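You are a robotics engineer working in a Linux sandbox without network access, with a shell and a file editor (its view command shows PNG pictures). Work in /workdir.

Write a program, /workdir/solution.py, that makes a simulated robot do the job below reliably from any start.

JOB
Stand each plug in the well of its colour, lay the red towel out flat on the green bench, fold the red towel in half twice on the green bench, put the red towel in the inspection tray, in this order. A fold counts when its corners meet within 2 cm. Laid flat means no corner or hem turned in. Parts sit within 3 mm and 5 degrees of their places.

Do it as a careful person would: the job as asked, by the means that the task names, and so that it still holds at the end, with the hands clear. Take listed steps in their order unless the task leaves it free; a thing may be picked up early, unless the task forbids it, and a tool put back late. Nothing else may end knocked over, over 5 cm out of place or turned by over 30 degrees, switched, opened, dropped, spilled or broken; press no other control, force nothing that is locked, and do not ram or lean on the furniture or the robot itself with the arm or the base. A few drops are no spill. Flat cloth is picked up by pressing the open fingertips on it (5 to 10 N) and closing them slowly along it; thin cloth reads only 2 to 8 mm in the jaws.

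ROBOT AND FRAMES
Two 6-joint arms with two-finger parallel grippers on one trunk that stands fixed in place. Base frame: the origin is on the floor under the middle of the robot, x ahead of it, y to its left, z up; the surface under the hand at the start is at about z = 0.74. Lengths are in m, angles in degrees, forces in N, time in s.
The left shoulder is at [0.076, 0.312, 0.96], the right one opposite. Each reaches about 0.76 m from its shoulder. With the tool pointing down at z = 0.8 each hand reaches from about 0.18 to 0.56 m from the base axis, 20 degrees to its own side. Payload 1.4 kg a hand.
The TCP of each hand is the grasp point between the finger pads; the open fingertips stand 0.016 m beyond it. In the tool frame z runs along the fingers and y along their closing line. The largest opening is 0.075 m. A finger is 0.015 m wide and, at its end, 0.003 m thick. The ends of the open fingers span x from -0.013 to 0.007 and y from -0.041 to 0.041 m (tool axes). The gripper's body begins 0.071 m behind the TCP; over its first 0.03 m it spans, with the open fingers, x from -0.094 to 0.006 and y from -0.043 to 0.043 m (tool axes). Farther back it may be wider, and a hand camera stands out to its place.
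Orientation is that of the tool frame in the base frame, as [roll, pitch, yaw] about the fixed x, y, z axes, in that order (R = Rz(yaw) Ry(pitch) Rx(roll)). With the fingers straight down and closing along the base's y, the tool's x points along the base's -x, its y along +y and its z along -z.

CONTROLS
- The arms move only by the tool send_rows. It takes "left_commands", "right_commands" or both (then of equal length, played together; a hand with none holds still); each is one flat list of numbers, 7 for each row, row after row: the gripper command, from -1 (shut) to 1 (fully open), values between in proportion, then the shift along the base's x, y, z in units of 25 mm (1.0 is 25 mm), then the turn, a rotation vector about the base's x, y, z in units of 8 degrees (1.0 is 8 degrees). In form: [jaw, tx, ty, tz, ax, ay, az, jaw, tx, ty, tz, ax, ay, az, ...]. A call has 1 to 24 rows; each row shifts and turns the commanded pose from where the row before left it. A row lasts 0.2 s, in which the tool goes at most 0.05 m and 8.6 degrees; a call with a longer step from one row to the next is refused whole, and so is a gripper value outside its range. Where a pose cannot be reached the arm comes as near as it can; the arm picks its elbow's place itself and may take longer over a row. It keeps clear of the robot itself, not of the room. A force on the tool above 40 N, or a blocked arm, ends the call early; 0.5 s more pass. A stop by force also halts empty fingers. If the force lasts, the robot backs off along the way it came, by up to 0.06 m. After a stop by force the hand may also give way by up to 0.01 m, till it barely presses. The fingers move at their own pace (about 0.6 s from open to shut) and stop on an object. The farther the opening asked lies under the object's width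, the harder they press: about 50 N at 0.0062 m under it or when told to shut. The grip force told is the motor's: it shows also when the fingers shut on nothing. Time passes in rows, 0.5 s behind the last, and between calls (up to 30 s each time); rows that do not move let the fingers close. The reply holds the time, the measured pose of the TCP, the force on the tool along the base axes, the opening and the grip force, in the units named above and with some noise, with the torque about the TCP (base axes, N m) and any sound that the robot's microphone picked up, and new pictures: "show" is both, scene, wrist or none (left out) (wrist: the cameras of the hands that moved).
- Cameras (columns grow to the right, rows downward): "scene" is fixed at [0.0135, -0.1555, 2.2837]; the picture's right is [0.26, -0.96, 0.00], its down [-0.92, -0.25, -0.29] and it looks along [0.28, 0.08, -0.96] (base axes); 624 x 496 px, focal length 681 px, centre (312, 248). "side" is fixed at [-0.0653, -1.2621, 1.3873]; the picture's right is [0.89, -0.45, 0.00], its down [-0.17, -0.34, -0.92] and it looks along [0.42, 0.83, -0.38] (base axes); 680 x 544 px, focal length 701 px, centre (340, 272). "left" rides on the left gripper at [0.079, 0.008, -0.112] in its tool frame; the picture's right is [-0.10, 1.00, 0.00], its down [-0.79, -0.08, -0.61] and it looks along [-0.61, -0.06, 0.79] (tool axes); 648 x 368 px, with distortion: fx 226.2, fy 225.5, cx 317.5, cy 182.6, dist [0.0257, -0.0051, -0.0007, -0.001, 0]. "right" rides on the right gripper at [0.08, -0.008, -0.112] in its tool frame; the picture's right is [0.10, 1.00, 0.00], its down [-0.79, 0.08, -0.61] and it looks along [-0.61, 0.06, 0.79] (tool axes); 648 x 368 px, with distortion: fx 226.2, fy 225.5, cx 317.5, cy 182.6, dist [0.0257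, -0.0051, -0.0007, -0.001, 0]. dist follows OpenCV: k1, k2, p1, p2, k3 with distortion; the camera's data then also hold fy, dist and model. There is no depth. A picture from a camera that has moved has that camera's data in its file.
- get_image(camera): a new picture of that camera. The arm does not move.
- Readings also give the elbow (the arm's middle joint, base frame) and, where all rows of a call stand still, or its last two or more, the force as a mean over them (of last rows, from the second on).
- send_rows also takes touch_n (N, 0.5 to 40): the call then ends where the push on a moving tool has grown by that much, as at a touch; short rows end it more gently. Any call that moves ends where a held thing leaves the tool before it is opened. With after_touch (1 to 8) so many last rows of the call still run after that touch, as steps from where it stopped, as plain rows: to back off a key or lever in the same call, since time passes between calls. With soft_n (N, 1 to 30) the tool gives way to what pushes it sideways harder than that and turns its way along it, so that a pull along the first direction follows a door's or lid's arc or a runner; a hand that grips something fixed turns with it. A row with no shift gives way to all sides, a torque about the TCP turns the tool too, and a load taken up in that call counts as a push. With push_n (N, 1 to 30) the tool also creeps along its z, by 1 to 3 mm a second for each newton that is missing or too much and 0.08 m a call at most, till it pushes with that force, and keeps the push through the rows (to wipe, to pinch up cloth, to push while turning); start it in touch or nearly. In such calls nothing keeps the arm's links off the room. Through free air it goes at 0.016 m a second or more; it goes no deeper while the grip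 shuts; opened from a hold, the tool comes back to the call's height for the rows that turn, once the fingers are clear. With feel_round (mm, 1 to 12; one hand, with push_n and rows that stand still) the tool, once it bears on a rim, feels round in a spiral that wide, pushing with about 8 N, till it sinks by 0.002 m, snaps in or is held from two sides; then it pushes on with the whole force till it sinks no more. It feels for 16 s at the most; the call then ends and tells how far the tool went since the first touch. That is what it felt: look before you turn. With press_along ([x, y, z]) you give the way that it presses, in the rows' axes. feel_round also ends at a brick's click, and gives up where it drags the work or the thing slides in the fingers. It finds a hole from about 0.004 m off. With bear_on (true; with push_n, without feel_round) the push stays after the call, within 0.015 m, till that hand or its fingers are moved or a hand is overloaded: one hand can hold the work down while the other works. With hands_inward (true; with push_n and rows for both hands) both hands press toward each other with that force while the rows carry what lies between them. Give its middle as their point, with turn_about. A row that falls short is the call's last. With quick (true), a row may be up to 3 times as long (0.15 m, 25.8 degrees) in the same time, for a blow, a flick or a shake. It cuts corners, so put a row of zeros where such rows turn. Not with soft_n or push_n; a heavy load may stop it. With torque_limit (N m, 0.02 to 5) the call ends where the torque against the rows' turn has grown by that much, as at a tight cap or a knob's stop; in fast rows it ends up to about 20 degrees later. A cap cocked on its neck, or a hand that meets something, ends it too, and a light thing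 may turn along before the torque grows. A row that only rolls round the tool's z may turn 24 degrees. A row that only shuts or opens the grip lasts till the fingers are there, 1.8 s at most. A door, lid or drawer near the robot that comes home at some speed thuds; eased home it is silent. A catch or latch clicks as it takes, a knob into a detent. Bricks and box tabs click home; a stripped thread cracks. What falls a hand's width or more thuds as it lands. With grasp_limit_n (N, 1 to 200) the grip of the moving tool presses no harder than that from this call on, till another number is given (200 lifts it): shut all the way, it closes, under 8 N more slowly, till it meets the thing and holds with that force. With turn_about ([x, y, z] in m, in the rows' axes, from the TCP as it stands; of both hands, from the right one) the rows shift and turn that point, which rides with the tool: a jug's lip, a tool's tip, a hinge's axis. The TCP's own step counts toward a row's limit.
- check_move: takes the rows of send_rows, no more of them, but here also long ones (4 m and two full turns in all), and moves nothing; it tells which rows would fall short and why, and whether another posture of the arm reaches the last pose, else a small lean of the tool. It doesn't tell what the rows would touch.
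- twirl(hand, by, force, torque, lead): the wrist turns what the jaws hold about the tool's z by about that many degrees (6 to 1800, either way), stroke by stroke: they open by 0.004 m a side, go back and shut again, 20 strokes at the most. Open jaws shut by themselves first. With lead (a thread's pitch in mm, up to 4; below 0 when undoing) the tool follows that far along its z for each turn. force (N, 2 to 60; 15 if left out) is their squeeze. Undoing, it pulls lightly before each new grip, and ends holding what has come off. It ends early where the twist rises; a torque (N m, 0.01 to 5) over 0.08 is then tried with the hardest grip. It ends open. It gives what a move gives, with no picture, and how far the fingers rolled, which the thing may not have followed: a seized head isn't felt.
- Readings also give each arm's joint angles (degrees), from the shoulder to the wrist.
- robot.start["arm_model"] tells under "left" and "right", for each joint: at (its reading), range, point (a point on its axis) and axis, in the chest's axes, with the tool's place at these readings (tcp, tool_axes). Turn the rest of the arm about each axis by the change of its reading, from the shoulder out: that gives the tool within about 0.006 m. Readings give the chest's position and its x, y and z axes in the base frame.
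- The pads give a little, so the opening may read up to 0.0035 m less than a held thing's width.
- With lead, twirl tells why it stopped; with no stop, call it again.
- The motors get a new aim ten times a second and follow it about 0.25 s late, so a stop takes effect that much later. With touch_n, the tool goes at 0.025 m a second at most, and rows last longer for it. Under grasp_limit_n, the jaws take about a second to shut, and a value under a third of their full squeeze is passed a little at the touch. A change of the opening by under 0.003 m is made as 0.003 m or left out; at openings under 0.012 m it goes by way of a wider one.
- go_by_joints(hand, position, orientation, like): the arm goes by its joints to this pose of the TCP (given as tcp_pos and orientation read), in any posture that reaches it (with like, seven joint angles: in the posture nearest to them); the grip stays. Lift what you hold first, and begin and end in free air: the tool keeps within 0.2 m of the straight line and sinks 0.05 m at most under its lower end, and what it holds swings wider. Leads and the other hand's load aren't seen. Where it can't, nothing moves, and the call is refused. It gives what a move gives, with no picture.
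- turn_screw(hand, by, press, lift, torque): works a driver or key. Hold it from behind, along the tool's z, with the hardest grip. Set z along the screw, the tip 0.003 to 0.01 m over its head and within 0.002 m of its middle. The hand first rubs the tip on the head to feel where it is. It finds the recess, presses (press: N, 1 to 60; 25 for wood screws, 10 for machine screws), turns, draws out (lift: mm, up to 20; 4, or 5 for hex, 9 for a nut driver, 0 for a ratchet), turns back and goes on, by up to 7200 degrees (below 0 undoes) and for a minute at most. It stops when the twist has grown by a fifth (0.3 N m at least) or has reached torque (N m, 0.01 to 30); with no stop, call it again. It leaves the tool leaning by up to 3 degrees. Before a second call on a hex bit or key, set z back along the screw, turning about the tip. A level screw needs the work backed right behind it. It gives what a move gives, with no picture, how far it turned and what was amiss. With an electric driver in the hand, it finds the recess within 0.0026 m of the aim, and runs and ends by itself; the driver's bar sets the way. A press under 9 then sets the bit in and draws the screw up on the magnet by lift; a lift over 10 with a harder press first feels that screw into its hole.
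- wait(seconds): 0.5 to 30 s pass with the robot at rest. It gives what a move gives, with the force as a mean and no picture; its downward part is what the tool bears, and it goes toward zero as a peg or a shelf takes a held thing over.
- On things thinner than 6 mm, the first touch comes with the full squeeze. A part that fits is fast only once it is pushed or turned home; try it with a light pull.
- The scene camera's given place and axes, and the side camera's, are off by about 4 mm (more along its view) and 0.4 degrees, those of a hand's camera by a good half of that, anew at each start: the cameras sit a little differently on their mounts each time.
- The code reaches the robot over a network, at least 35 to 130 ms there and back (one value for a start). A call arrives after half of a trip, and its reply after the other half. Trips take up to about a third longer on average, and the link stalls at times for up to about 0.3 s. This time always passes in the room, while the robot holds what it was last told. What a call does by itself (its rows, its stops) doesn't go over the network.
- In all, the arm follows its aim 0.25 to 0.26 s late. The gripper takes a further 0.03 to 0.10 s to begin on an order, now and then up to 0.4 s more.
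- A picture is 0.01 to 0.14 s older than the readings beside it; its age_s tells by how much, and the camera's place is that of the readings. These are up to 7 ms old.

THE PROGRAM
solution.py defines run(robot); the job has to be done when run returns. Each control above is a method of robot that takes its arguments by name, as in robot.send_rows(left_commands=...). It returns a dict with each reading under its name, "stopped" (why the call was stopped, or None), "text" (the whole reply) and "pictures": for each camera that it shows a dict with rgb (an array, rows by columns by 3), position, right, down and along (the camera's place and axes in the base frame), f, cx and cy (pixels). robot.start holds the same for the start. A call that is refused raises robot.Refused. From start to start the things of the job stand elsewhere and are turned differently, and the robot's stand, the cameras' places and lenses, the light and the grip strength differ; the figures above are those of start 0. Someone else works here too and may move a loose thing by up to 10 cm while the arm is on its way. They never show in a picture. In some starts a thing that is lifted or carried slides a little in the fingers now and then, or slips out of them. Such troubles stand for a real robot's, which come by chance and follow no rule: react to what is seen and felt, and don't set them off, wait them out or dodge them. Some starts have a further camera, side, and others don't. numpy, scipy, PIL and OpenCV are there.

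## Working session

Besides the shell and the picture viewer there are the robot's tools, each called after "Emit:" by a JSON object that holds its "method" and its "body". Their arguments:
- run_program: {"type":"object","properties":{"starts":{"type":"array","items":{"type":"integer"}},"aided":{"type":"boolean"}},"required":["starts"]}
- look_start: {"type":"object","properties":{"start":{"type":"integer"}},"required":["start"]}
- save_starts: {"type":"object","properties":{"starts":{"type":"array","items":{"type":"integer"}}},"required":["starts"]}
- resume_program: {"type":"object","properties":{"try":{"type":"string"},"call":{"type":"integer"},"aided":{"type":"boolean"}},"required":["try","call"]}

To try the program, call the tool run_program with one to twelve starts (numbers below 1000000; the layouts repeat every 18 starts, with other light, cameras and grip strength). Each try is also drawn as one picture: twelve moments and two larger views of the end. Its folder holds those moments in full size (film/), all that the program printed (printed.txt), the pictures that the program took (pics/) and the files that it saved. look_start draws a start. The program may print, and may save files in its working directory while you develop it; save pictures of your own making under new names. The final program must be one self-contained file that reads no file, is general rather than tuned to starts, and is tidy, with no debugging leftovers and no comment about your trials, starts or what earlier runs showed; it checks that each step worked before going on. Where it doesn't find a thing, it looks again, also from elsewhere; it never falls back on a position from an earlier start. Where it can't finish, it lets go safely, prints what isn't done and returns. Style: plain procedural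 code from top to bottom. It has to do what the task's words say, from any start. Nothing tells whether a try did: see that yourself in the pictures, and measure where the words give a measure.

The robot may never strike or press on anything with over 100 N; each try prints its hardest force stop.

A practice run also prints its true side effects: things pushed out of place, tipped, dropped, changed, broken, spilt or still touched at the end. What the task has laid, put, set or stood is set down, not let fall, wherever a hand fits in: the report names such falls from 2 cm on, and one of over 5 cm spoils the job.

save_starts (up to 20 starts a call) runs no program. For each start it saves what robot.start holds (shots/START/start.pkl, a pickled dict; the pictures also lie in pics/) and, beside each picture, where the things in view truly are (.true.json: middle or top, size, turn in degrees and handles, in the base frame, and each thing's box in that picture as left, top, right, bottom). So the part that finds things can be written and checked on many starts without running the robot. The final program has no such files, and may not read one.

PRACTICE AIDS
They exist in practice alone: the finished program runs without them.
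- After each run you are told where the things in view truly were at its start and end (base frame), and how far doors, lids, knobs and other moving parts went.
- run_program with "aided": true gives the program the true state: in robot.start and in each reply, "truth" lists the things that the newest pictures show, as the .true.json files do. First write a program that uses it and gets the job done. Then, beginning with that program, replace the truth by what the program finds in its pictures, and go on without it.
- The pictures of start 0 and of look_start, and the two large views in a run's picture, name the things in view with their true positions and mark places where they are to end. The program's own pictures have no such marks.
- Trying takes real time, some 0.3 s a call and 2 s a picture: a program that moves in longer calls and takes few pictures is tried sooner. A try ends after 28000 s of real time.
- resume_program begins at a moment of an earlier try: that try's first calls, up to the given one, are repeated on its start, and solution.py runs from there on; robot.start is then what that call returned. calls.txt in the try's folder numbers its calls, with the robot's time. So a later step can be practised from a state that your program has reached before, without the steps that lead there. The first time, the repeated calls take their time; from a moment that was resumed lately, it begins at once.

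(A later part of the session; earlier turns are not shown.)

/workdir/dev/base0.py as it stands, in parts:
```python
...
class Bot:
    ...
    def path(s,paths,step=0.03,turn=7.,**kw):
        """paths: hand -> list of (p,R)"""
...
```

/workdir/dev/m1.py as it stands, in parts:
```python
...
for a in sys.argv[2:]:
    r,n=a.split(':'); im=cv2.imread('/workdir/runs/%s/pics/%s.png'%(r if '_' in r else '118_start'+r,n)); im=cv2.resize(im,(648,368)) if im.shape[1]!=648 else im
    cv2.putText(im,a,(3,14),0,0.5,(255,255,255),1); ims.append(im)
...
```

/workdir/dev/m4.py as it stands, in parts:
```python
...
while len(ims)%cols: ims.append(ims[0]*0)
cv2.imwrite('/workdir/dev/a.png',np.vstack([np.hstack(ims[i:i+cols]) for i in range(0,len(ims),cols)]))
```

Emit:
{"method": "run_program", "body": {"starts": [90,91,92,93,94,95,96,97,98,99,100,101], "aided": false}}

```text
start 90: the program ran to its end; ended at 939 s after 531 calls; force stops 0; side effects: none; picture: runs/121_start90/film.png
truly, at the start (base frame, m): white setting plug middle [0.318, 0.309, 0.768], turned -30.0 degrees; yellow setting plug middle [0.687, 0.296, 0.768], turned -27.0 degrees; orange setting plug middle [0.59, 0.326, 0.768], turned -151.0 degrees; green setting plug middle [0.267, 0.227, 0.768], turned 3.0 degrees; blue setting plug middle [0.408, 0.246, 0.768], turned -118.0 degrees; black setting plug middle [0.359, 0.365, 0.768], turned 67.0 degrees; red towel middle [0.366, 0.099, 0.758], its own corners [[0.391, 0.105, 0.741], [0.464, 0.021, 0.759], [0.309, 0.124, 0.751], [0.295, 0.215, 0.741]], 23% lying open; green bench top [0.548, -0.03, 0.74], turned -90.0 degrees; inspection tray top [0.447, -0.32, 0.744], turned -90.0 degrees; inspection tray middle [0.408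, -0.32, 0.752], turned -90.0 degrees; inspection leaflet middle [0.744, -0.063, 0.873], turned -84.0 degrees
truly, at the end (base frame, m): white setting plug middle [0.294, -0.218, 0.776], turned -135.0 degrees; yellow setting plug middle [0.294, -0.258, 0.776], turned 3.0 degrees; orange setting plug middle [0.294, -0.298, 0.776], turned 165.0 degrees; green setting plug middle [0.294, -0.338, 0.776], turned -14.0 degrees; blue setting plug middle [0.294, -0.378, 0.776], turned 136.0 degrees; black setting plug middle [0.294, -0.418, 0.776], turned -104.0 degrees; red towel middle [0.455, -0.315, 0.747], its own corners [[0.538, -0.23, 0.748], [0.541, -0.234, 0.746], [0.545, -0.235, 0.745], [0.54, -0.238, 0.749]], 27% lying open; green bench top [0.548, -0.03, 0.74], turned -90.0 degrees; inspection tray top [0.447, -0.32, 0.744], turned -90.0 degrees; inspection tray middle [0.408, -0.32, 0.752], turned -90.0 degrees
The job is done.

start 91: the program ran to its end; ended at 1525 s after 721 calls; force stops 0; side effects: none; picture: runs/121_start91/film.png
truly, at the start (base frame, m): white setting plug middle [0.23, 0.391, 0.768], turned 150.0 degrees; yellow setting plug middle [0.641, 0.278, 0.768], turned -84.0 degrees; orange setting plug middle [0.283, 0.259, 0.768], turned 3.0 degrees; green setting plug middle [0.556, 0.181, 0.768], turned 161.0 degrees; blue setting plug middle [0.724, 0.249, 0.768], turned 118.0 degrees; black setting plug middle [0.336, 0.363, 0.768], turned 127.0 degrees; red towel middle [0.327, 0.046, 0.756], its own corners [[0.357, 0.03, 0.741], [0.42, -0.052, 0.756], [0.258, 0.083, 0.741], [0.241, 0.174, 0.741]], 27% lying open; green bench top [0.548, -0.03, 0.74], turned -90.0 degrees; inspection tray top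 [0.447, -0.32, 0.744], turned -90.0 degrees; inspection tray middle [0.408, -0.32, 0.752], turned -90.0 degrees
truly, at the end (base frame, m): white setting plug middle [0.294, -0.218, 0.776], turned 26.0 degrees; yellow setting plug middle [0.294, -0.258, 0.776], turned 149.0 degrees; orange setting plug middle [0.315, -0.176, 0.751], turned -129.0 degrees; green setting plug middle [0.294, -0.338, 0.776], turned 59.0 degrees; blue setting plug middle [0.343, -0.264, 0.757], turned -30.0 degrees; black setting plug middle [0.294, -0.418, 0.776], turned -16.0 degrees; red towel middle [0.294, 0.092, 0.747], its own corners [[0.238, -0.127, 0.758], [0.257, 0.171, 0.749], [0.363, 0.135, 0.741], [0.257, 0.187, 0.751]], 36% lying open; green bench top [0.548, -0.03, 0.74], turned -90.0 degrees; inspection tray top [0.447, -0.32, 0.744], turned -90.0 degrees; inspection tray middle [0.408, -0.32, 0.752], turned -90.0 degrees
Starting again with the orange plug: it slipped out of the right hand
Starting again with the blue plug: it slipped out of the right hand
Starting again with the towel: it slipped out of the right hand
Stopped: the towel did not come to lie flat in time
Not done: the orange plug in its well; the blue plug in its well; the towel folded in the tray

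start 92: the program ran to its end; ended at 938 s after 514 calls; force stops 0; side effects: none; picture: runs/121_start92/film.png
truly, at the start (base frame, m): white setting plug middle [0.621, 0.112, 0.768], turned 6.0 degrees; yellow setting plug middle [0.265, 0.163, 0.768], turned -144.0 degrees; orange setting plug middle [0.527, 0.217, 0.768], turned 103.0 degrees; green setting plug middle [0.441, 0.154, 0.768], turned -73.0 degrees; blue setting plug middle [0.661, 0.29, 0.768], turned -126.0 degrees; black setting plug middle [0.409, 0.214, 0.768], turned -71.0 degrees; red towel middle [0.349, 0.006, 0.758], its own corners [[0.382, 0.002, 0.741], [0.411, -0.108, 0.752], [0.309, 0.059, 0.741], [0.335, 0.137, 0.741]], 24% lying open; green bench top [0.548, -0.13, 0.74], turned -90.0 degrees; inspection tray top [0.447, -0.42, 0.744], turned -90.0 degrees; inspection tray middle [0.408, -0.42, 0.752], turned -90.0 degrees; inspection leaflet middle [0.704, -0.142, 0.873], turned -92.0 degrees
truly, at the end (base frame, m): white setting plug middle [0.294, -0.318, 0.776], turned -39.0 degrees; yellow setting plug middle [0.294, -0.358, 0.776], turned 94.0 degrees; orange setting plug middle [0.294, -0.398, 0.776], turned -46.0 degrees; green setting plug middle [0.294, -0.438, 0.776], turned 135.0 degrees; blue setting plug middle [0.294, -0.478, 0.776], turned 74.0 degrees; black setting plug middle [0.294, -0.518, 0.776], turned 135.0 degrees; red towel middle [0.441, -0.416, 0.747], its own corners [[0.522, -0.324, 0.746], [0.524, -0.328, 0.745], [0.515, -0.326, 0.756], [0.512, -0.321, 0.748]], 26% lying open; green bench top [0.548, -0.13, 0.74], turned -90.0 degrees; inspection tray top [0.447, -0.42, 0.744], turned -90.0 degrees; inspection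 tray middle [0.408, -0.42, 0.752], turned -90.0 degrees
The job is done.

start 93: the program ran to its end; ended at 1056 s after 560 calls; force stops 0; side effects: none; picture: runs/121_start93/film.png
truly, at the start (base frame, m): white setting plug middle [0.521, 0.341, 0.768], turned -173.0 degrees; yellow setting plug middle [0.506, 0.204, 0.768], turned 120.0 degrees; orange setting plug middle [0.663, 0.331, 0.768], turned -129.0 degrees; green setting plug middle [0.578, 0.323, 0.768], turned 19.0 degrees; blue setting plug middle [0.259, 0.362, 0.768], turned -56.0 degrees; black setting plug middle [0.38, 0.373, 0.768], turned 158.0 degrees; red towel middle [0.358, 0.045, 0.76], its own corners [[0.38, 0.032, 0.741], [0.414, -0.066, 0.759], [0.32, 0.092, 0.754], [0.316, 0.182, 0.748]], 19% lying open; green bench top [0.548, -0.03, 0.74], turned -90.0 degrees; inspection tray top [0.447, -0.32, 0.744], turned -90.0 degrees; inspection tray middle [0.408, -0.32, 0.752], turned -90.0 degrees; inspection leaflet middle [0.699, 0.008, 0.873], turned -88.0 degrees
truly, at the end (base frame, m): white setting plug middle [0.294, -0.218, 0.776], turned 105.0 degrees; yellow setting plug middle [0.294, -0.258, 0.776], turned -15.0 degrees; orange setting plug middle [0.294, -0.298, 0.776], turned -137.0 degrees; green setting plug middle [0.294, -0.338, 0.776], turned -90.0 degrees; blue setting plug middle [0.294, -0.378, 0.776], turned 137.0 degrees; black setting plug middle [0.294, -0.418, 0.776], turned -46.0 degrees; red towel middle [0.457, -0.314, 0.747], its own corners [[0.542, -0.231, 0.752], [0.543, -0.232, 0.75], [0.547, -0.234, 0.745], [0.544, -0.241, 0.751]], 26% lying open; green bench top [0.548, -0.03, 0.74], turned -90.0 degrees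; inspection tray top [0.447, -0.32, 0.744], turned -90.0 degrees; inspection tray middle [0.408, -0.32, 0.752], turned -90.0 degrees
Starting again with the yellow plug: it slipped out of the left hand
Starting again with the orange plug: it slipped out of the right hand
The job is done.

start 94: the program ran to its end; ended at 1349 s after 719 calls; force stops 0; side effects: none; picture: runs/121_start94/film.png
truly, at the start (base frame, m): white setting plug middle [0.525, 0.079, 0.768], turned 179.0 degrees; yellow setting plug middle [0.493, 0.199, 0.768], turned 60.0 degrees; orange setting plug middle [0.728, 0.174, 0.768], turned 74.0 degrees; green setting plug middle [0.587, 0.031, 0.768], turned -170.0 degrees; blue setting plug middle [0.695, 0.104, 0.768], turned -94.0 degrees; black setting plug middle [0.344, 0.108, 0.768], turned -169.0 degrees; red towel middle [0.451, -0.1, 0.758], its own corners [[0.479, -0.095, 0.741], [0.57, -0.155, 0.751], [0.362, -0.089, 0.741], [0.358, 0.009, 0.741]], 26% lying open; green bench top [0.598, -0.18, 0.74], turned -90.0 degrees; inspection tray top [0.497, -0.47, 0.744], turned -90.0 degrees; inspection tray middle [0.458, -0.47, 0.752], turned -90.0 degrees
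truly, at the end (base frame, m): white setting plug middle [0.344, -0.368, 0.776], turned 133.0 degrees; yellow setting plug middle [0.344, -0.408, 0.776], turned -77.0 degrees; orange setting plug middle [0.344, -0.448, 0.776], turned -1.0 degrees; green setting plug middle [0.344, -0.488, 0.776], turned 152.0 degrees; blue setting plug middle [0.344, -0.529, 0.776], turned 150.0 degrees; black setting plug middle [0.344, -0.568, 0.776], turned 74.0 degrees; red towel middle [0.489, -0.465, 0.748], its own corners [[0.563, -0.375, 0.749], [0.565, -0.376, 0.748], [0.568, -0.377, 0.761], [0.565, -0.373, 0.75]], 26% lying open; green bench top [0.598, -0.18, 0.74], turned -90.0 degrees; inspection tray top [0.497, -0.47, 0.744], turned -90.0 degrees; inspection tray middle [0.458, -0.47, 0.752], turned -90.0 degrees
Starting again with the black plug: it slipped out of the right hand
The towel is not as it should be; starting again from flat.
The job is done.

start 95: the program ran to its end; ended at 871 s after 471 calls; force stops 0; side effects: none; picture: runs/121_start95/film.png
truly, at the start (base frame, m): white setting plug middle [0.359, 0.187, 0.768], turned -33.0 degrees; yellow setting plug middle [0.316, 0.2, 0.768], turned -112.0 degrees; orange setting plug middle [0.542, 0.149, 0.768], turned 27.0 degrees; green setting plug middle [0.463, 0.13, 0.768], turned -95.0 degrees; blue setting plug middle [0.477, 0.247, 0.768], turned -91.0 degrees; black setting plug middle [0.356, 0.131, 0.768], turned -125.0 degrees; red towel middle [0.462, -0.087, 0.76], its own corners [[0.484, -0.096, 0.741], [0.523, -0.2, 0.755], [0.392, -0.033, 0.741], [0.467, 0.024, 0.741]], 21% lying open; green bench top [0.598, -0.18, 0.74], turned -90.0 degrees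; inspection tray top [0.497, -0.47, 0.744], turned -90.0 degrees; inspection tray middle [0.458, -0.47, 0.752], turned -90.0 degrees
truly, at the end (base frame, m): white setting plug middle [0.344, -0.368, 0.776], turned 165.0 degrees; yellow setting plug middle [0.344, -0.408, 0.776], turned -107.0 degrees; orange setting plug middle [0.344, -0.448, 0.776], turned -121.0 degrees; green setting plug middle [0.344, -0.488, 0.776], turned 85.0 degrees; blue setting plug middle [0.344, -0.528, 0.776], turned 90.0 degrees; black setting plug middle [0.344, -0.568, 0.776], turned -47.0 degrees; red towel middle [0.511, -0.464, 0.748], its own corners [[0.604, -0.389, 0.747], [0.602, -0.39, 0.745], [0.606, -0.394, 0.745], [0.604, -0.391, 0.752]], 25% lying open; green bench top [0.598, -0.18, 0.74], turned -90.0 degrees; inspection tray top [0.497, -0.47, 0.744], turned -90.0 degrees; inspection tray middle [0.458, -0.47, 0.752], turned -90.0 degrees
Not done: the black plug in its well

start 96: the program ran to its end; ended at 993 s after 539 calls; force stops 0; side effects: none; picture: runs/121_start96/film.png
truly, at the start (base frame, m): white setting plug middle [0.675, 0.288, 0.768], turned 141.0 degrees; yellow setting plug middle [0.437, 0.335, 0.768], turned -81.0 degrees; orange setting plug middle [0.41, 0.199, 0.768], turned 144.0 degrees; green setting plug middle [0.507, 0.178, 0.768], turned -54.0 degrees; blue setting plug middle [0.511, 0.254, 0.768], turned 129.0 degrees; black setting plug middle [0.321, 0.242, 0.768], turned -107.0 degrees; red towel middle [0.301, 0.063, 0.758], its own corners [[0.324, 0.057, 0.741], [0.392, -0.026, 0.754], [0.227, 0.094, 0.744], [0.22, 0.181, 0.744]], 23% lying open; green bench top [0.498, -0.08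, 0.74], turned -90.0 degrees; inspection tray top [0.397, -0.37, 0.744], turned -90.0 degrees; inspection tray middle [0.358, -0.37, 0.752], turned -90.0 degrees; inspection leaflet middle [0.692, -0.062, 0.873], turned -81.0 degrees
truly, at the end (base frame, m): white setting plug middle [0.244, -0.268, 0.776], turned 119.0 degrees; yellow setting plug middle [0.244, -0.308, 0.776], turned 122.0 degrees; orange setting plug middle [0.244, -0.348, 0.776], turned 25.0 degrees; green setting plug middle [0.244, -0.388, 0.776], turned 151.0 degrees; blue setting plug middle [0.244, -0.428, 0.776], turned -28.0 degrees; black setting plug middle [0.244, -0.468, 0.776], turned 58.0 degrees; red towel middle [0.405, -0.364, 0.748], its own corners [[0.492, -0.281, 0.745], [0.486, -0.281, 0.753], [0.486, -0.277, 0.746], [0.488, -0.278, 0.746]], 27% lying open; green bench top [0.498, -0.08, 0.74], turned -90.0 degrees; inspection tray top [0.397, -0.37, 0.744], turned -90.0 degrees; inspection tray middle [0.358, -0.37, 0.752], turned -90.0 degrees
The job is done.

start 97: the program ran to its end; ended at 944 s after 538 calls; force stops 0; side effects: none; picture: runs/121_start97/film.png
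truly, at the start (base frame, m): white setting plug middle [0.707, 0.467, 0.768], turned -52.0 degrees; yellow setting plug middle [0.333, 0.413, 0.768], turned 90.0 degrees; orange setting plug middle [0.522, 0.375, 0.768], turned -20.0 degrees; green setting plug middle [0.414, 0.453, 0.768], turned 10.0 degrees; blue setting plug middle [0.6, 0.386, 0.768], turned -123.0 degrees; black setting plug middle [0.306, 0.336, 0.768], turned 174.0 degrees; red towel middle [0.467, 0.256, 0.761], its own corners [[0.489, 0.259, 0.741], [0.561, 0.174, 0.757], [0.412, 0.286, 0.757], [0.397, 0.374, 0.741]], 21% lying open; green bench top [0.598, 0.12, 0.74], turned -90.0 degrees; inspection tray top [0.497, -0.17, 0.744], turned -90.0 degrees; inspection tray middle [0.458, -0.17, 0.752], turned -90.0 degrees
truly, at the end (base frame, m): white setting plug middle [0.344, -0.068, 0.776], turned -136.0 degrees; yellow setting plug middle [0.344, -0.108, 0.776], turned 91.0 degrees; orange setting plug middle [0.344, -0.148, 0.776], turned -125.0 degrees; green setting plug middle [0.344, -0.188, 0.776], turned -92.0 degrees; blue setting plug middle [0.344, -0.228, 0.776], turned -148.0 degrees; black setting plug middle [0.344, -0.268, 0.776], turned 76.0 degrees; red towel middle [0.492, -0.162, 0.748], its own corners [[0.571, -0.07, 0.76], [0.574, -0.074, 0.75], [0.577, -0.076, 0.745], [0.572, -0.082, 0.753]], 26% lying open; green bench top [0.598, 0.12, 0.74], turned -90.0 degrees; inspection tray top [0.497, -0.17, 0.744], turned -90.0 degrees; inspection tray middle [0.458, -0.17, 0.752], turned -90.0 degrees
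The job is done.

start 98: the program ran to its end; ended at 974 s after 526 calls; force stops 0; side effects: none; picture: runs/121_start98/film.png
truly, at the start (base frame, m): white setting plug middle [0.403, 0.33, 0.768], turned 75.0 degrees; yellow setting plug middle [0.625, 0.302, 0.768], turned 171.0 degrees; orange setting plug middle [0.577, 0.373, 0.768], turned 108.0 degrees; green setting plug middle [0.695, 0.293, 0.768], turned -113.0 degrees; blue setting plug middle [0.55, 0.084, 0.768], turned 148.0 degrees; black setting plug middle [0.281, 0.305, 0.768], turned -84.0 degrees; red towel middle [0.456, 0.0, 0.759], its own corners [[0.483, 0.005, 0.741], [0.57, -0.045, 0.752], [0.392, -0.01, 0.741], [0.355, 0.081, 0.741]], 22% lying open; green bench top [0.598, -0.08, 0.74], turned -90.0 degrees; inspection tray top [0.497, -0.37, 0.744], turned -90.0 degrees; inspection tray middle [0.458, -0.37, 0.752], turned -90.0 degrees
truly, at the end (base frame, m): white setting plug middle [0.344, -0.268, 0.776], turned -61.0 degrees; yellow setting plug middle [0.344, -0.308, 0.776], turned -178.0 degrees; orange setting plug middle [0.344, -0.348, 0.776], turned 1.0 degrees; green setting plug middle [0.344, -0.388, 0.776], turned 59.0 degrees; blue setting plug middle [0.344, -0.428, 0.776], turned 117.0 degrees; black setting plug middle [0.345, -0.468, 0.776], turned 126.0 degrees; red towel middle [0.497, -0.364, 0.747], its own corners [[0.588, -0.286, 0.748], [0.584, -0.285, 0.746], [0.589, -0.287, 0.745], [0.59, -0.287, 0.756]], 26% lying open; green bench top [0.598, -0.08, 0.74], turned -90.0 degrees; inspection tray top [0.497, -0.37, 0.744], turned -90.0 degrees; inspection tray middle [0.458, -0.37, 0.752], turned -90.0 degrees
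The job is done.

start 99: the program ran to its end; ended at 958 s after 551 calls; force stops 0; side effects: none; picture: runs/121_start99/film.png
truly, at the start (base frame, m): white setting plug middle [0.594, 0.304, 0.768], turned -74.0 degrees; yellow setting plug middle [0.523, 0.214, 0.768], turned 48.0 degrees; orange setting plug middle [0.318, 0.245, 0.768], turned 145.0 degrees; green setting plug middle [0.429, 0.241, 0.768], turned -25.0 degrees; blue setting plug middle [0.576, 0.196, 0.768], turned 146.0 degrees; black setting plug middle [0.38, 0.466, 0.768], turned -142.0 degrees; red towel middle [0.446, 0.096, 0.758], its own corners [[0.476, 0.098, 0.741], [0.557, 0.024, 0.756], [0.403, 0.113, 0.741], [0.408, 0.211, 0.741]], 27% lying open; green bench top [0.598, 0.02, 0.74], turned -90.0 degrees; inspection tray top [0.497, -0.27, 0.744], turned -90.0 degrees; inspection tray middle [0.458, -0.27, 0.752], turned -90.0 degrees
truly, at the end (base frame, m): white setting plug middle [0.344, -0.168, 0.776], turned -150.0 degrees; yellow setting plug middle [0.344, -0.208, 0.776], turned 43.0 degrees; orange setting plug middle [0.344, -0.248, 0.776], turned 105.0 degrees; green setting plug middle [0.344, -0.288, 0.776], turned -105.0 degrees; blue setting plug middle [0.344, -0.328, 0.776], turned 29.0 degrees; black setting plug middle [0.344, -0.368, 0.776], turned 46.0 degrees; red towel middle [0.499, -0.266, 0.748], its own corners [[0.58, -0.181, 0.748], [0.581, -0.181, 0.746], [0.586, -0.182, 0.745], [0.574, -0.187, 0.76]], 26% lying open; green bench top [0.598, 0.02, 0.74], turned -90.0 degrees; inspection tray top [0.497, -0.27, 0.744], turned -90.0 degrees; inspection tray middle [0.458, -0.27, 0.752], turned -90.0 degrees
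The job is done.

start 100: the program ran to its end; ended at 1178 s after 624 calls; force stops 0; side effects: none; picture: runs/121_start100/film.png
truly, at the start (base frame, m): white setting plug middle [0.574, 0.347, 0.768], turned -68.0 degrees; yellow setting plug middle [0.419, 0.424, 0.768], turned 82.0 degrees; orange setting plug middle [0.477, 0.212, 0.768], turned 174.0 degrees; green setting plug middle [0.651, 0.379, 0.768], turned 84.0 degrees; blue setting plug middle [0.293, 0.341, 0.768], turned -39.0 degrees; black setting plug middle [0.426, 0.375, 0.768], turned -24.0 degrees; red towel middle [0.476, 0.158, 0.761], its own corners [[0.506, 0.166, 0.741], [0.58, 0.09, 0.756], [0.402, 0.168, 0.741], [0.382, 0.271, 0.742]], 24% lying open; green bench top [0.598, 0.02, 0.74], turned -90.0 degrees; inspection tray top [0.497, -0.27, 0.744], turned -90.0 degrees; inspection tray middle [0.458, -0.27, 0.752], turned -90.0 degrees
truly, at the end (base frame, m): white setting plug middle [0.344, -0.168, 0.776], turned -119.0 degrees; yellow setting plug middle [0.344, -0.208, 0.776], turned 16.0 degrees; orange setting plug middle [0.344, -0.248, 0.776], turned -21.0 degrees; green setting plug middle [0.344, -0.288, 0.776], turned -167.0 degrees; blue setting plug middle [0.344, -0.328, 0.776], turned 151.0 degrees; black setting plug middle [0.344, -0.368, 0.776], turned -135.0 degrees; red towel middle [0.496, -0.252, 0.753], its own corners [[0.552, -0.306, 0.745], [0.556, -0.292, 0.745], [0.601, -0.162, 0.755], [0.555, -0.359, 0.745]], 25% lying open; green bench top [0.598, 0.02, 0.74], turned -90.0 degrees; inspection tray top [0.497, -0.27, 0.744], turned -90.0 degrees; inspection tray middle [0.458, -0.27, 0.752], turned -90.0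 degrees
Starting again with the blue plug: it slipped out of the right hand
The job is done.

start 101: the program ran to its end; ended at 1458 s after 914 calls; force stops 0; side effects: none; picture: runs/121_start101/film.png
truly, at the start (base frame, m): white setting plug middle [0.432, 0.257, 0.768], turned -109.0 degrees; yellow setting plug middle [0.654, 0.299, 0.768], turned -28.0 degrees; orange setting plug middle [0.495, 0.305, 0.768], turned 30.0 degrees; green setting plug middle [0.309, 0.129, 0.768], turned -99.0 degrees; blue setting plug middle [0.409, 0.4, 0.768], turned 115.0 degrees; black setting plug middle [0.497, 0.198, 0.768], turned 17.0 degrees; red towel middle [0.41, 0.078, 0.757], its own corners [[0.44, 0.092, 0.741], [0.529, 0.039, 0.75], [0.338, 0.073, 0.741], [0.311, 0.168, 0.741]], 25% lying open; green bench top [0.598, -0.03, 0.74], turned -90.0 degrees; inspection tray top [0.497, -0.32, 0.744], turned -90.0 degrees; inspection tray middle [0.458, -0.32, 0.752], turned -90.0 degrees
truly, at the end (base frame, m): white setting plug middle [0.344, -0.218, 0.776], turned 134.0 degrees; yellow setting plug middle [0.344, -0.258, 0.776], turned 3.0 degrees; orange setting plug middle [0.344, -0.298, 0.776], turned -75.0 degrees; green setting plug middle [0.344, -0.338, 0.776], turned 46.0 degrees; blue setting plug middle [0.344, -0.378, 0.776], turned -15.0 degrees; black setting plug middle [0.344, -0.418, 0.776], turned -107.0 degrees; red towel middle [0.477, 0.019, 0.743], its own corners [[0.314, -0.162, 0.741], [0.589, -0.121, 0.741], [0.589, 0.199, 0.744], [0.311, 0.178, 0.75]], 86% lying open; green bench top [0.598, -0.03, 0.74], turned -90.0 degrees; inspection tray top [0.497, -0.32, 0.744], turned -90.0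 degrees; inspection leaflet middle [0.826, 0.012, 0.873], turned -85.0 degrees; inspection tray middle [0.458, -0.32, 0.752], turned -90.0 degrees
Starting again with the white plug: it slipped out of the right hand
Starting again with the towel: the left hand cannot get to the towel
Starting again with the towel: the left hand cannot get to the towel
Starting again with the towel: the left hand cannot get to the towel
Starting again with the towel: the left hand cannot get to the towel
Starting again with the towel: the left hand cannot get to the towel
Starting again with the towel: the left hand cannot get to the towel
Starting again with the towel: the left hand cannot get to the towel
Starting again with the towel: the left hand cannot get to the towel
Starting again with the towel: the left hand cannot get to the towel
Starting again with the towel: the left hand cannot get to the towel
Starting again with the towel: the left hand cannot get to the towel
Starting again with the towel: the left hand cannot get to the towel
Stopped: the towel did not come to lie flat in time
Not done: the towel folded in the tray
```

```bash
cd /workdir; cp solution.py dev/solution_121.py; cp -r src dev/src_121; ls runs/121_start100; ls runs/121_start100/pics | wc -l; ls runs/121_start100/pics | tail -n 40 | tr '\n' ' '; echo; tail -n 5 runs/121_start100/calls.txt
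```

```text
calls.txt
film
film.png
pics
printed.txt
solution.py
188
543_left.json 543_left.png 546_right.json 546_right.png 565_scene.json 565_scene.png 568_left.json 568_left.png 571_right.json 571_right.png 586_scene.json 586_scene.png 589_left.json 589_left.png 592_right.json 592_right.png 615_scene.json 615_scene.png 618_left.json 618_left.png 626_scene.json 626_scene.png 629_right.json 629_right.png 644_scene.json 644_scene.png 647_right.json 647_right.png 654_scene.json 654_scene.png 657_right.json 657_right.png 667_scene.json 667_scene.png 669_right.json 669_right.png 673_left.json 673_left.png 676_scene.json 676_scene.png 
620 1167.6 s send_rows
621 1167.7 s get_image
622 1173.1 s send_rows
623 1177.7 s send_rows
624 1177.8 s get_image
```

View /workdir/runs/121_start100/film.png

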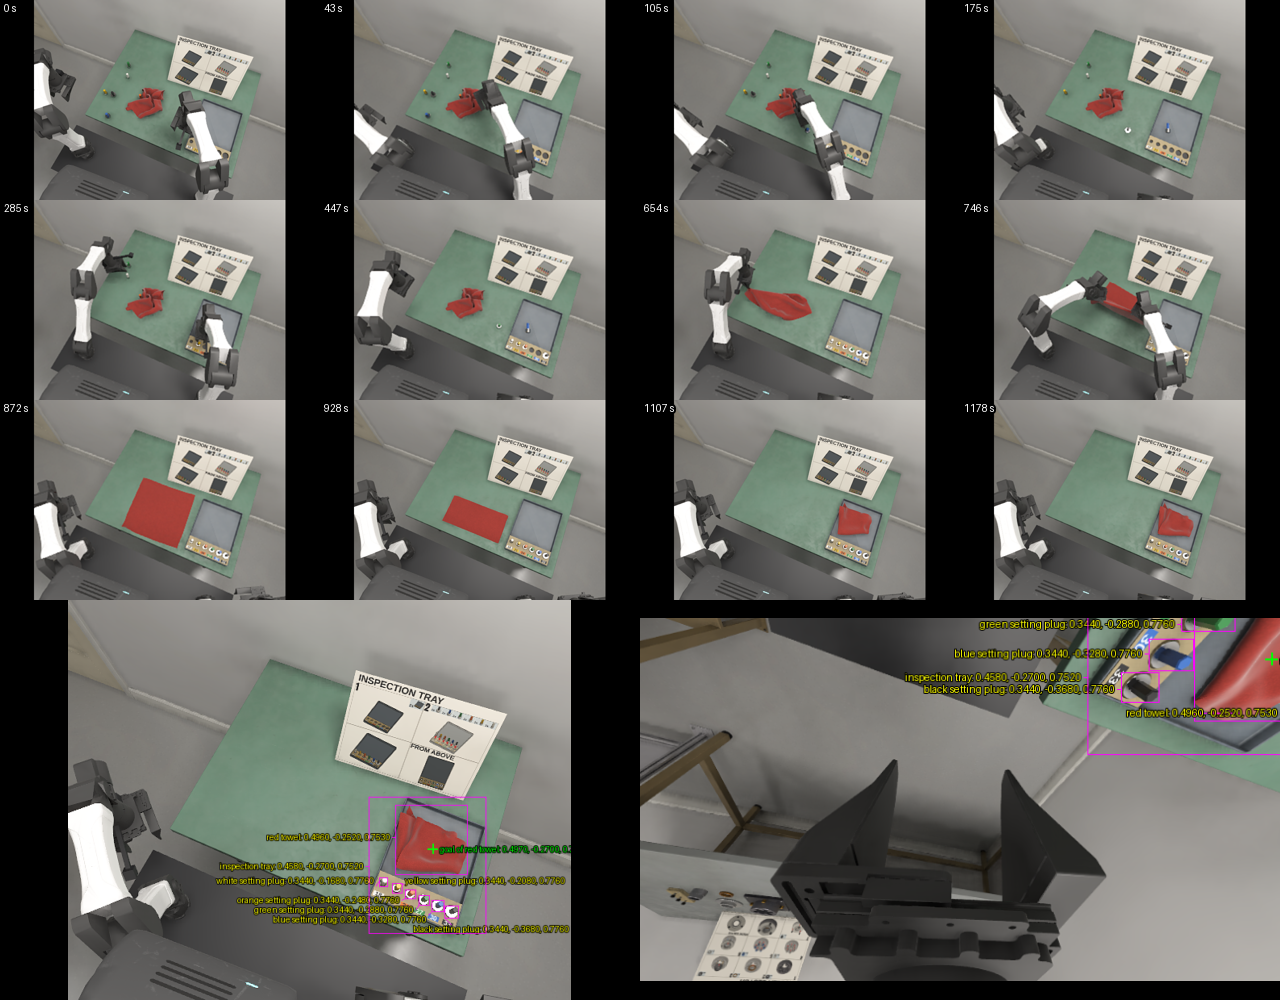

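```bash
cd /workdir; cat > dev/mont.py <<'E'
import sys, cv2, numpy as np, glob, os
# usage: mont.py cols x0 y0 x1 y1 scale run:pattern ...
cols=int(sys.argv[1]); x0,y0,x1,y1=map(int,sys.argv[2:6]); sc=float(sys.argv[6]); ims=[]
for a in sys.argv[7:]:
    r,p=a.split(':')
    for f in sorted(glob.glob('runs/%s/pics/%s.png'%(r,p))):
        im=cv2.imread(f)
        im=cv2.resize(im[y0:y1,x0:x1],None,fx=sc,fy=sc,interpolation=cv2.INTER_CUBIC) if 'scene' in f else cv2.resize(im,(int((x1-x0)*sc),int((x1-x0)*sc*368/648)))
        t=np.zeros((int((y1-y0)*sc),int((x1-x0)*sc),3),np.uint8); h=min(t.shape[0],im.shape[0]); w=min(t.shape[1],im.shape[1]); t[:h,:w]=im[:h,:w]
        cv2.putText(t,r[9:]+' '+os.path.basename(f)[:-4],(3,14),0,0.5,(0,255,255),1); ims.append(t)
while len(ims)%cols: ims.append(np.zeros_like(ims[0]))
cv2.imwrite('dev/a.png',np.vstack([np.hstack(ims[i:i+cols]) for i in range(0,len(ims),cols)]))
E
python3 dev/mont.py 3 200 130 520 400 1.4 121_start100:565_scene 121_start100:586_scene 121_start100:615_scene 121_start100:626_scene 121_start100:629_right 121_start100:644_scene 121_start100:647_right 121_start100:654_scene 121_start100:667_scene; sed -n '570,624p' runs/121_start100/calls.txt | tr '\n' ';' | cut -c1-1500; echo; ls runs/121_start101/pics | grep png | tr '\n' ' ' | sed 's/.png//g' | cut -c700-2600; echo; ls runs/121_start91/pics | grep png | tr '\n' ' ' | sed 's/.png//g' | cut -c1-2200
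```

```text
570 1064.1 s send_rows;571 1065.7 s send_rows;572 1067.9 s send_rows;573 1072.7 s send_rows;574 1072.8 s get_image;575 1077.7 s send_rows;576 1078.9 s send_rows;577 1079.0 s get_image;578 1080.5 s send_rows;579 1081.5 s send_rows;580 1082.5 s send_rows;581 1083.5 s send_rows;582 1084.8 s send_rows;583 1086.2 s send_rows;584 1088.0 s send_rows;585 1093.4 s send_rows;586 1095.8 s send_rows;587 1098.8 s send_rows;588 1100.0 s send_rows;589 1102.1 s send_rows;590 1103.5 s send_rows;591 1106.7 s send_rows;592 1106.8 s get_image;593 1111.2 s send_rows;594 1112.4 s send_rows;595 1112.5 s get_image;596 1114.0 s send_rows;597 1115.4 s send_rows;598 1116.8 s send_rows;599 1118.7 s send_rows;600 1120.9 s send_rows;601 1124.9 s send_rows;602 1125.0 s get_image;603 1129.6 s send_rows;604 1130.8 s send_rows;605 1130.9 s get_image;606 1132.3 s send_rows;607 1133.3 s send_rows;608 1134.3 s send_rows;609 1135.3 s send_rows;610 1136.6 s send_rows;611 1138.1 s send_rows;612 1140.1 s send_rows;613 1142.3 s send_rows;614 1146.3 s send_rows;615 1146.4 s get_image;616 1151.8 s send_rows;617 1151.9 s get_image;618 1157.4 s send_rows;619 1162.8 s send_rows;620 1167.6 s send_rows;621 1167.7 s get_image;622 1173.1 s send_rows;623 1177.7 s send_rows;624 1177.8 s get_image;

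0_scene 503_left 506_right 518_scene 521_left 529_right 547_scene 550_left 553_right 580_scene 583_left 586_right 612_scene 615_left 618_right 632_scene 635_left 638_right 646_scene 649_left 652_right 660_scene 663_left 666_right 674_scene 677_left 680_right 688_scene 691_left 694_right 702_scene 705_left 708_right 716_scene 719_left 722_right 730_scene 733_left 736_right 744_scene 747_left 750_right 758_scene 761_left 764_right 772_scene 775_left 778_right 786_scene 789_left 792_right 800_scene 803_left 806_right 816_scene 819_left 822_right 834_scene 837_left 847_right 868_scene 871_left 880_right 901_scene 904_left 907_right 936_scene 939_left 942_right 

000_left 000_right 000_scene 000_side 001_scene 005_scene 007_left 010_left 012_left 015_left 017_left 020_left 022_left 025_left 030_right 032_right 035_right 037_right 040_right 042_right 044_right 047_right 051_scene 055_left 081_right 098_right 104_left 108_left 129_right 142_right 146_right 152_right 156_left 176_right 188_right 190_right 198_right 201_left 221_right 228_right 232_right 237_right 240_left 263_right 276_right 281_right 289_right 293_left 316_right 327_right 329_right 333_right 346_scene 348_right 351_right 353_right 355_right 360_left 364_scene 368_left 379_left 397_scene 399_left 404_right 410_left 414_right 417_right 421_scene 425_left 439_scene 441_left 446_right 452_left 456_right 459_right 462_scene 464_right 467_right 469_right 471_right 475_left 478_left 484_right 487_right 489_scene 493_left 511_scene 513_left 518_right 523_left 527_scene 531_left 546_scene 548_left 553_right 558_left 562_right 566_right 569_scene 571_right 574_right 576_right 578_right 582_left 586_right 588_right 593_left 597_scene 601_left 612_left 622_scene 626_right 651_scene 656_scene 660_left 671_scene 675_right 705_scene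 709_left 722_scene 725_right 751_scene 754_left 
```

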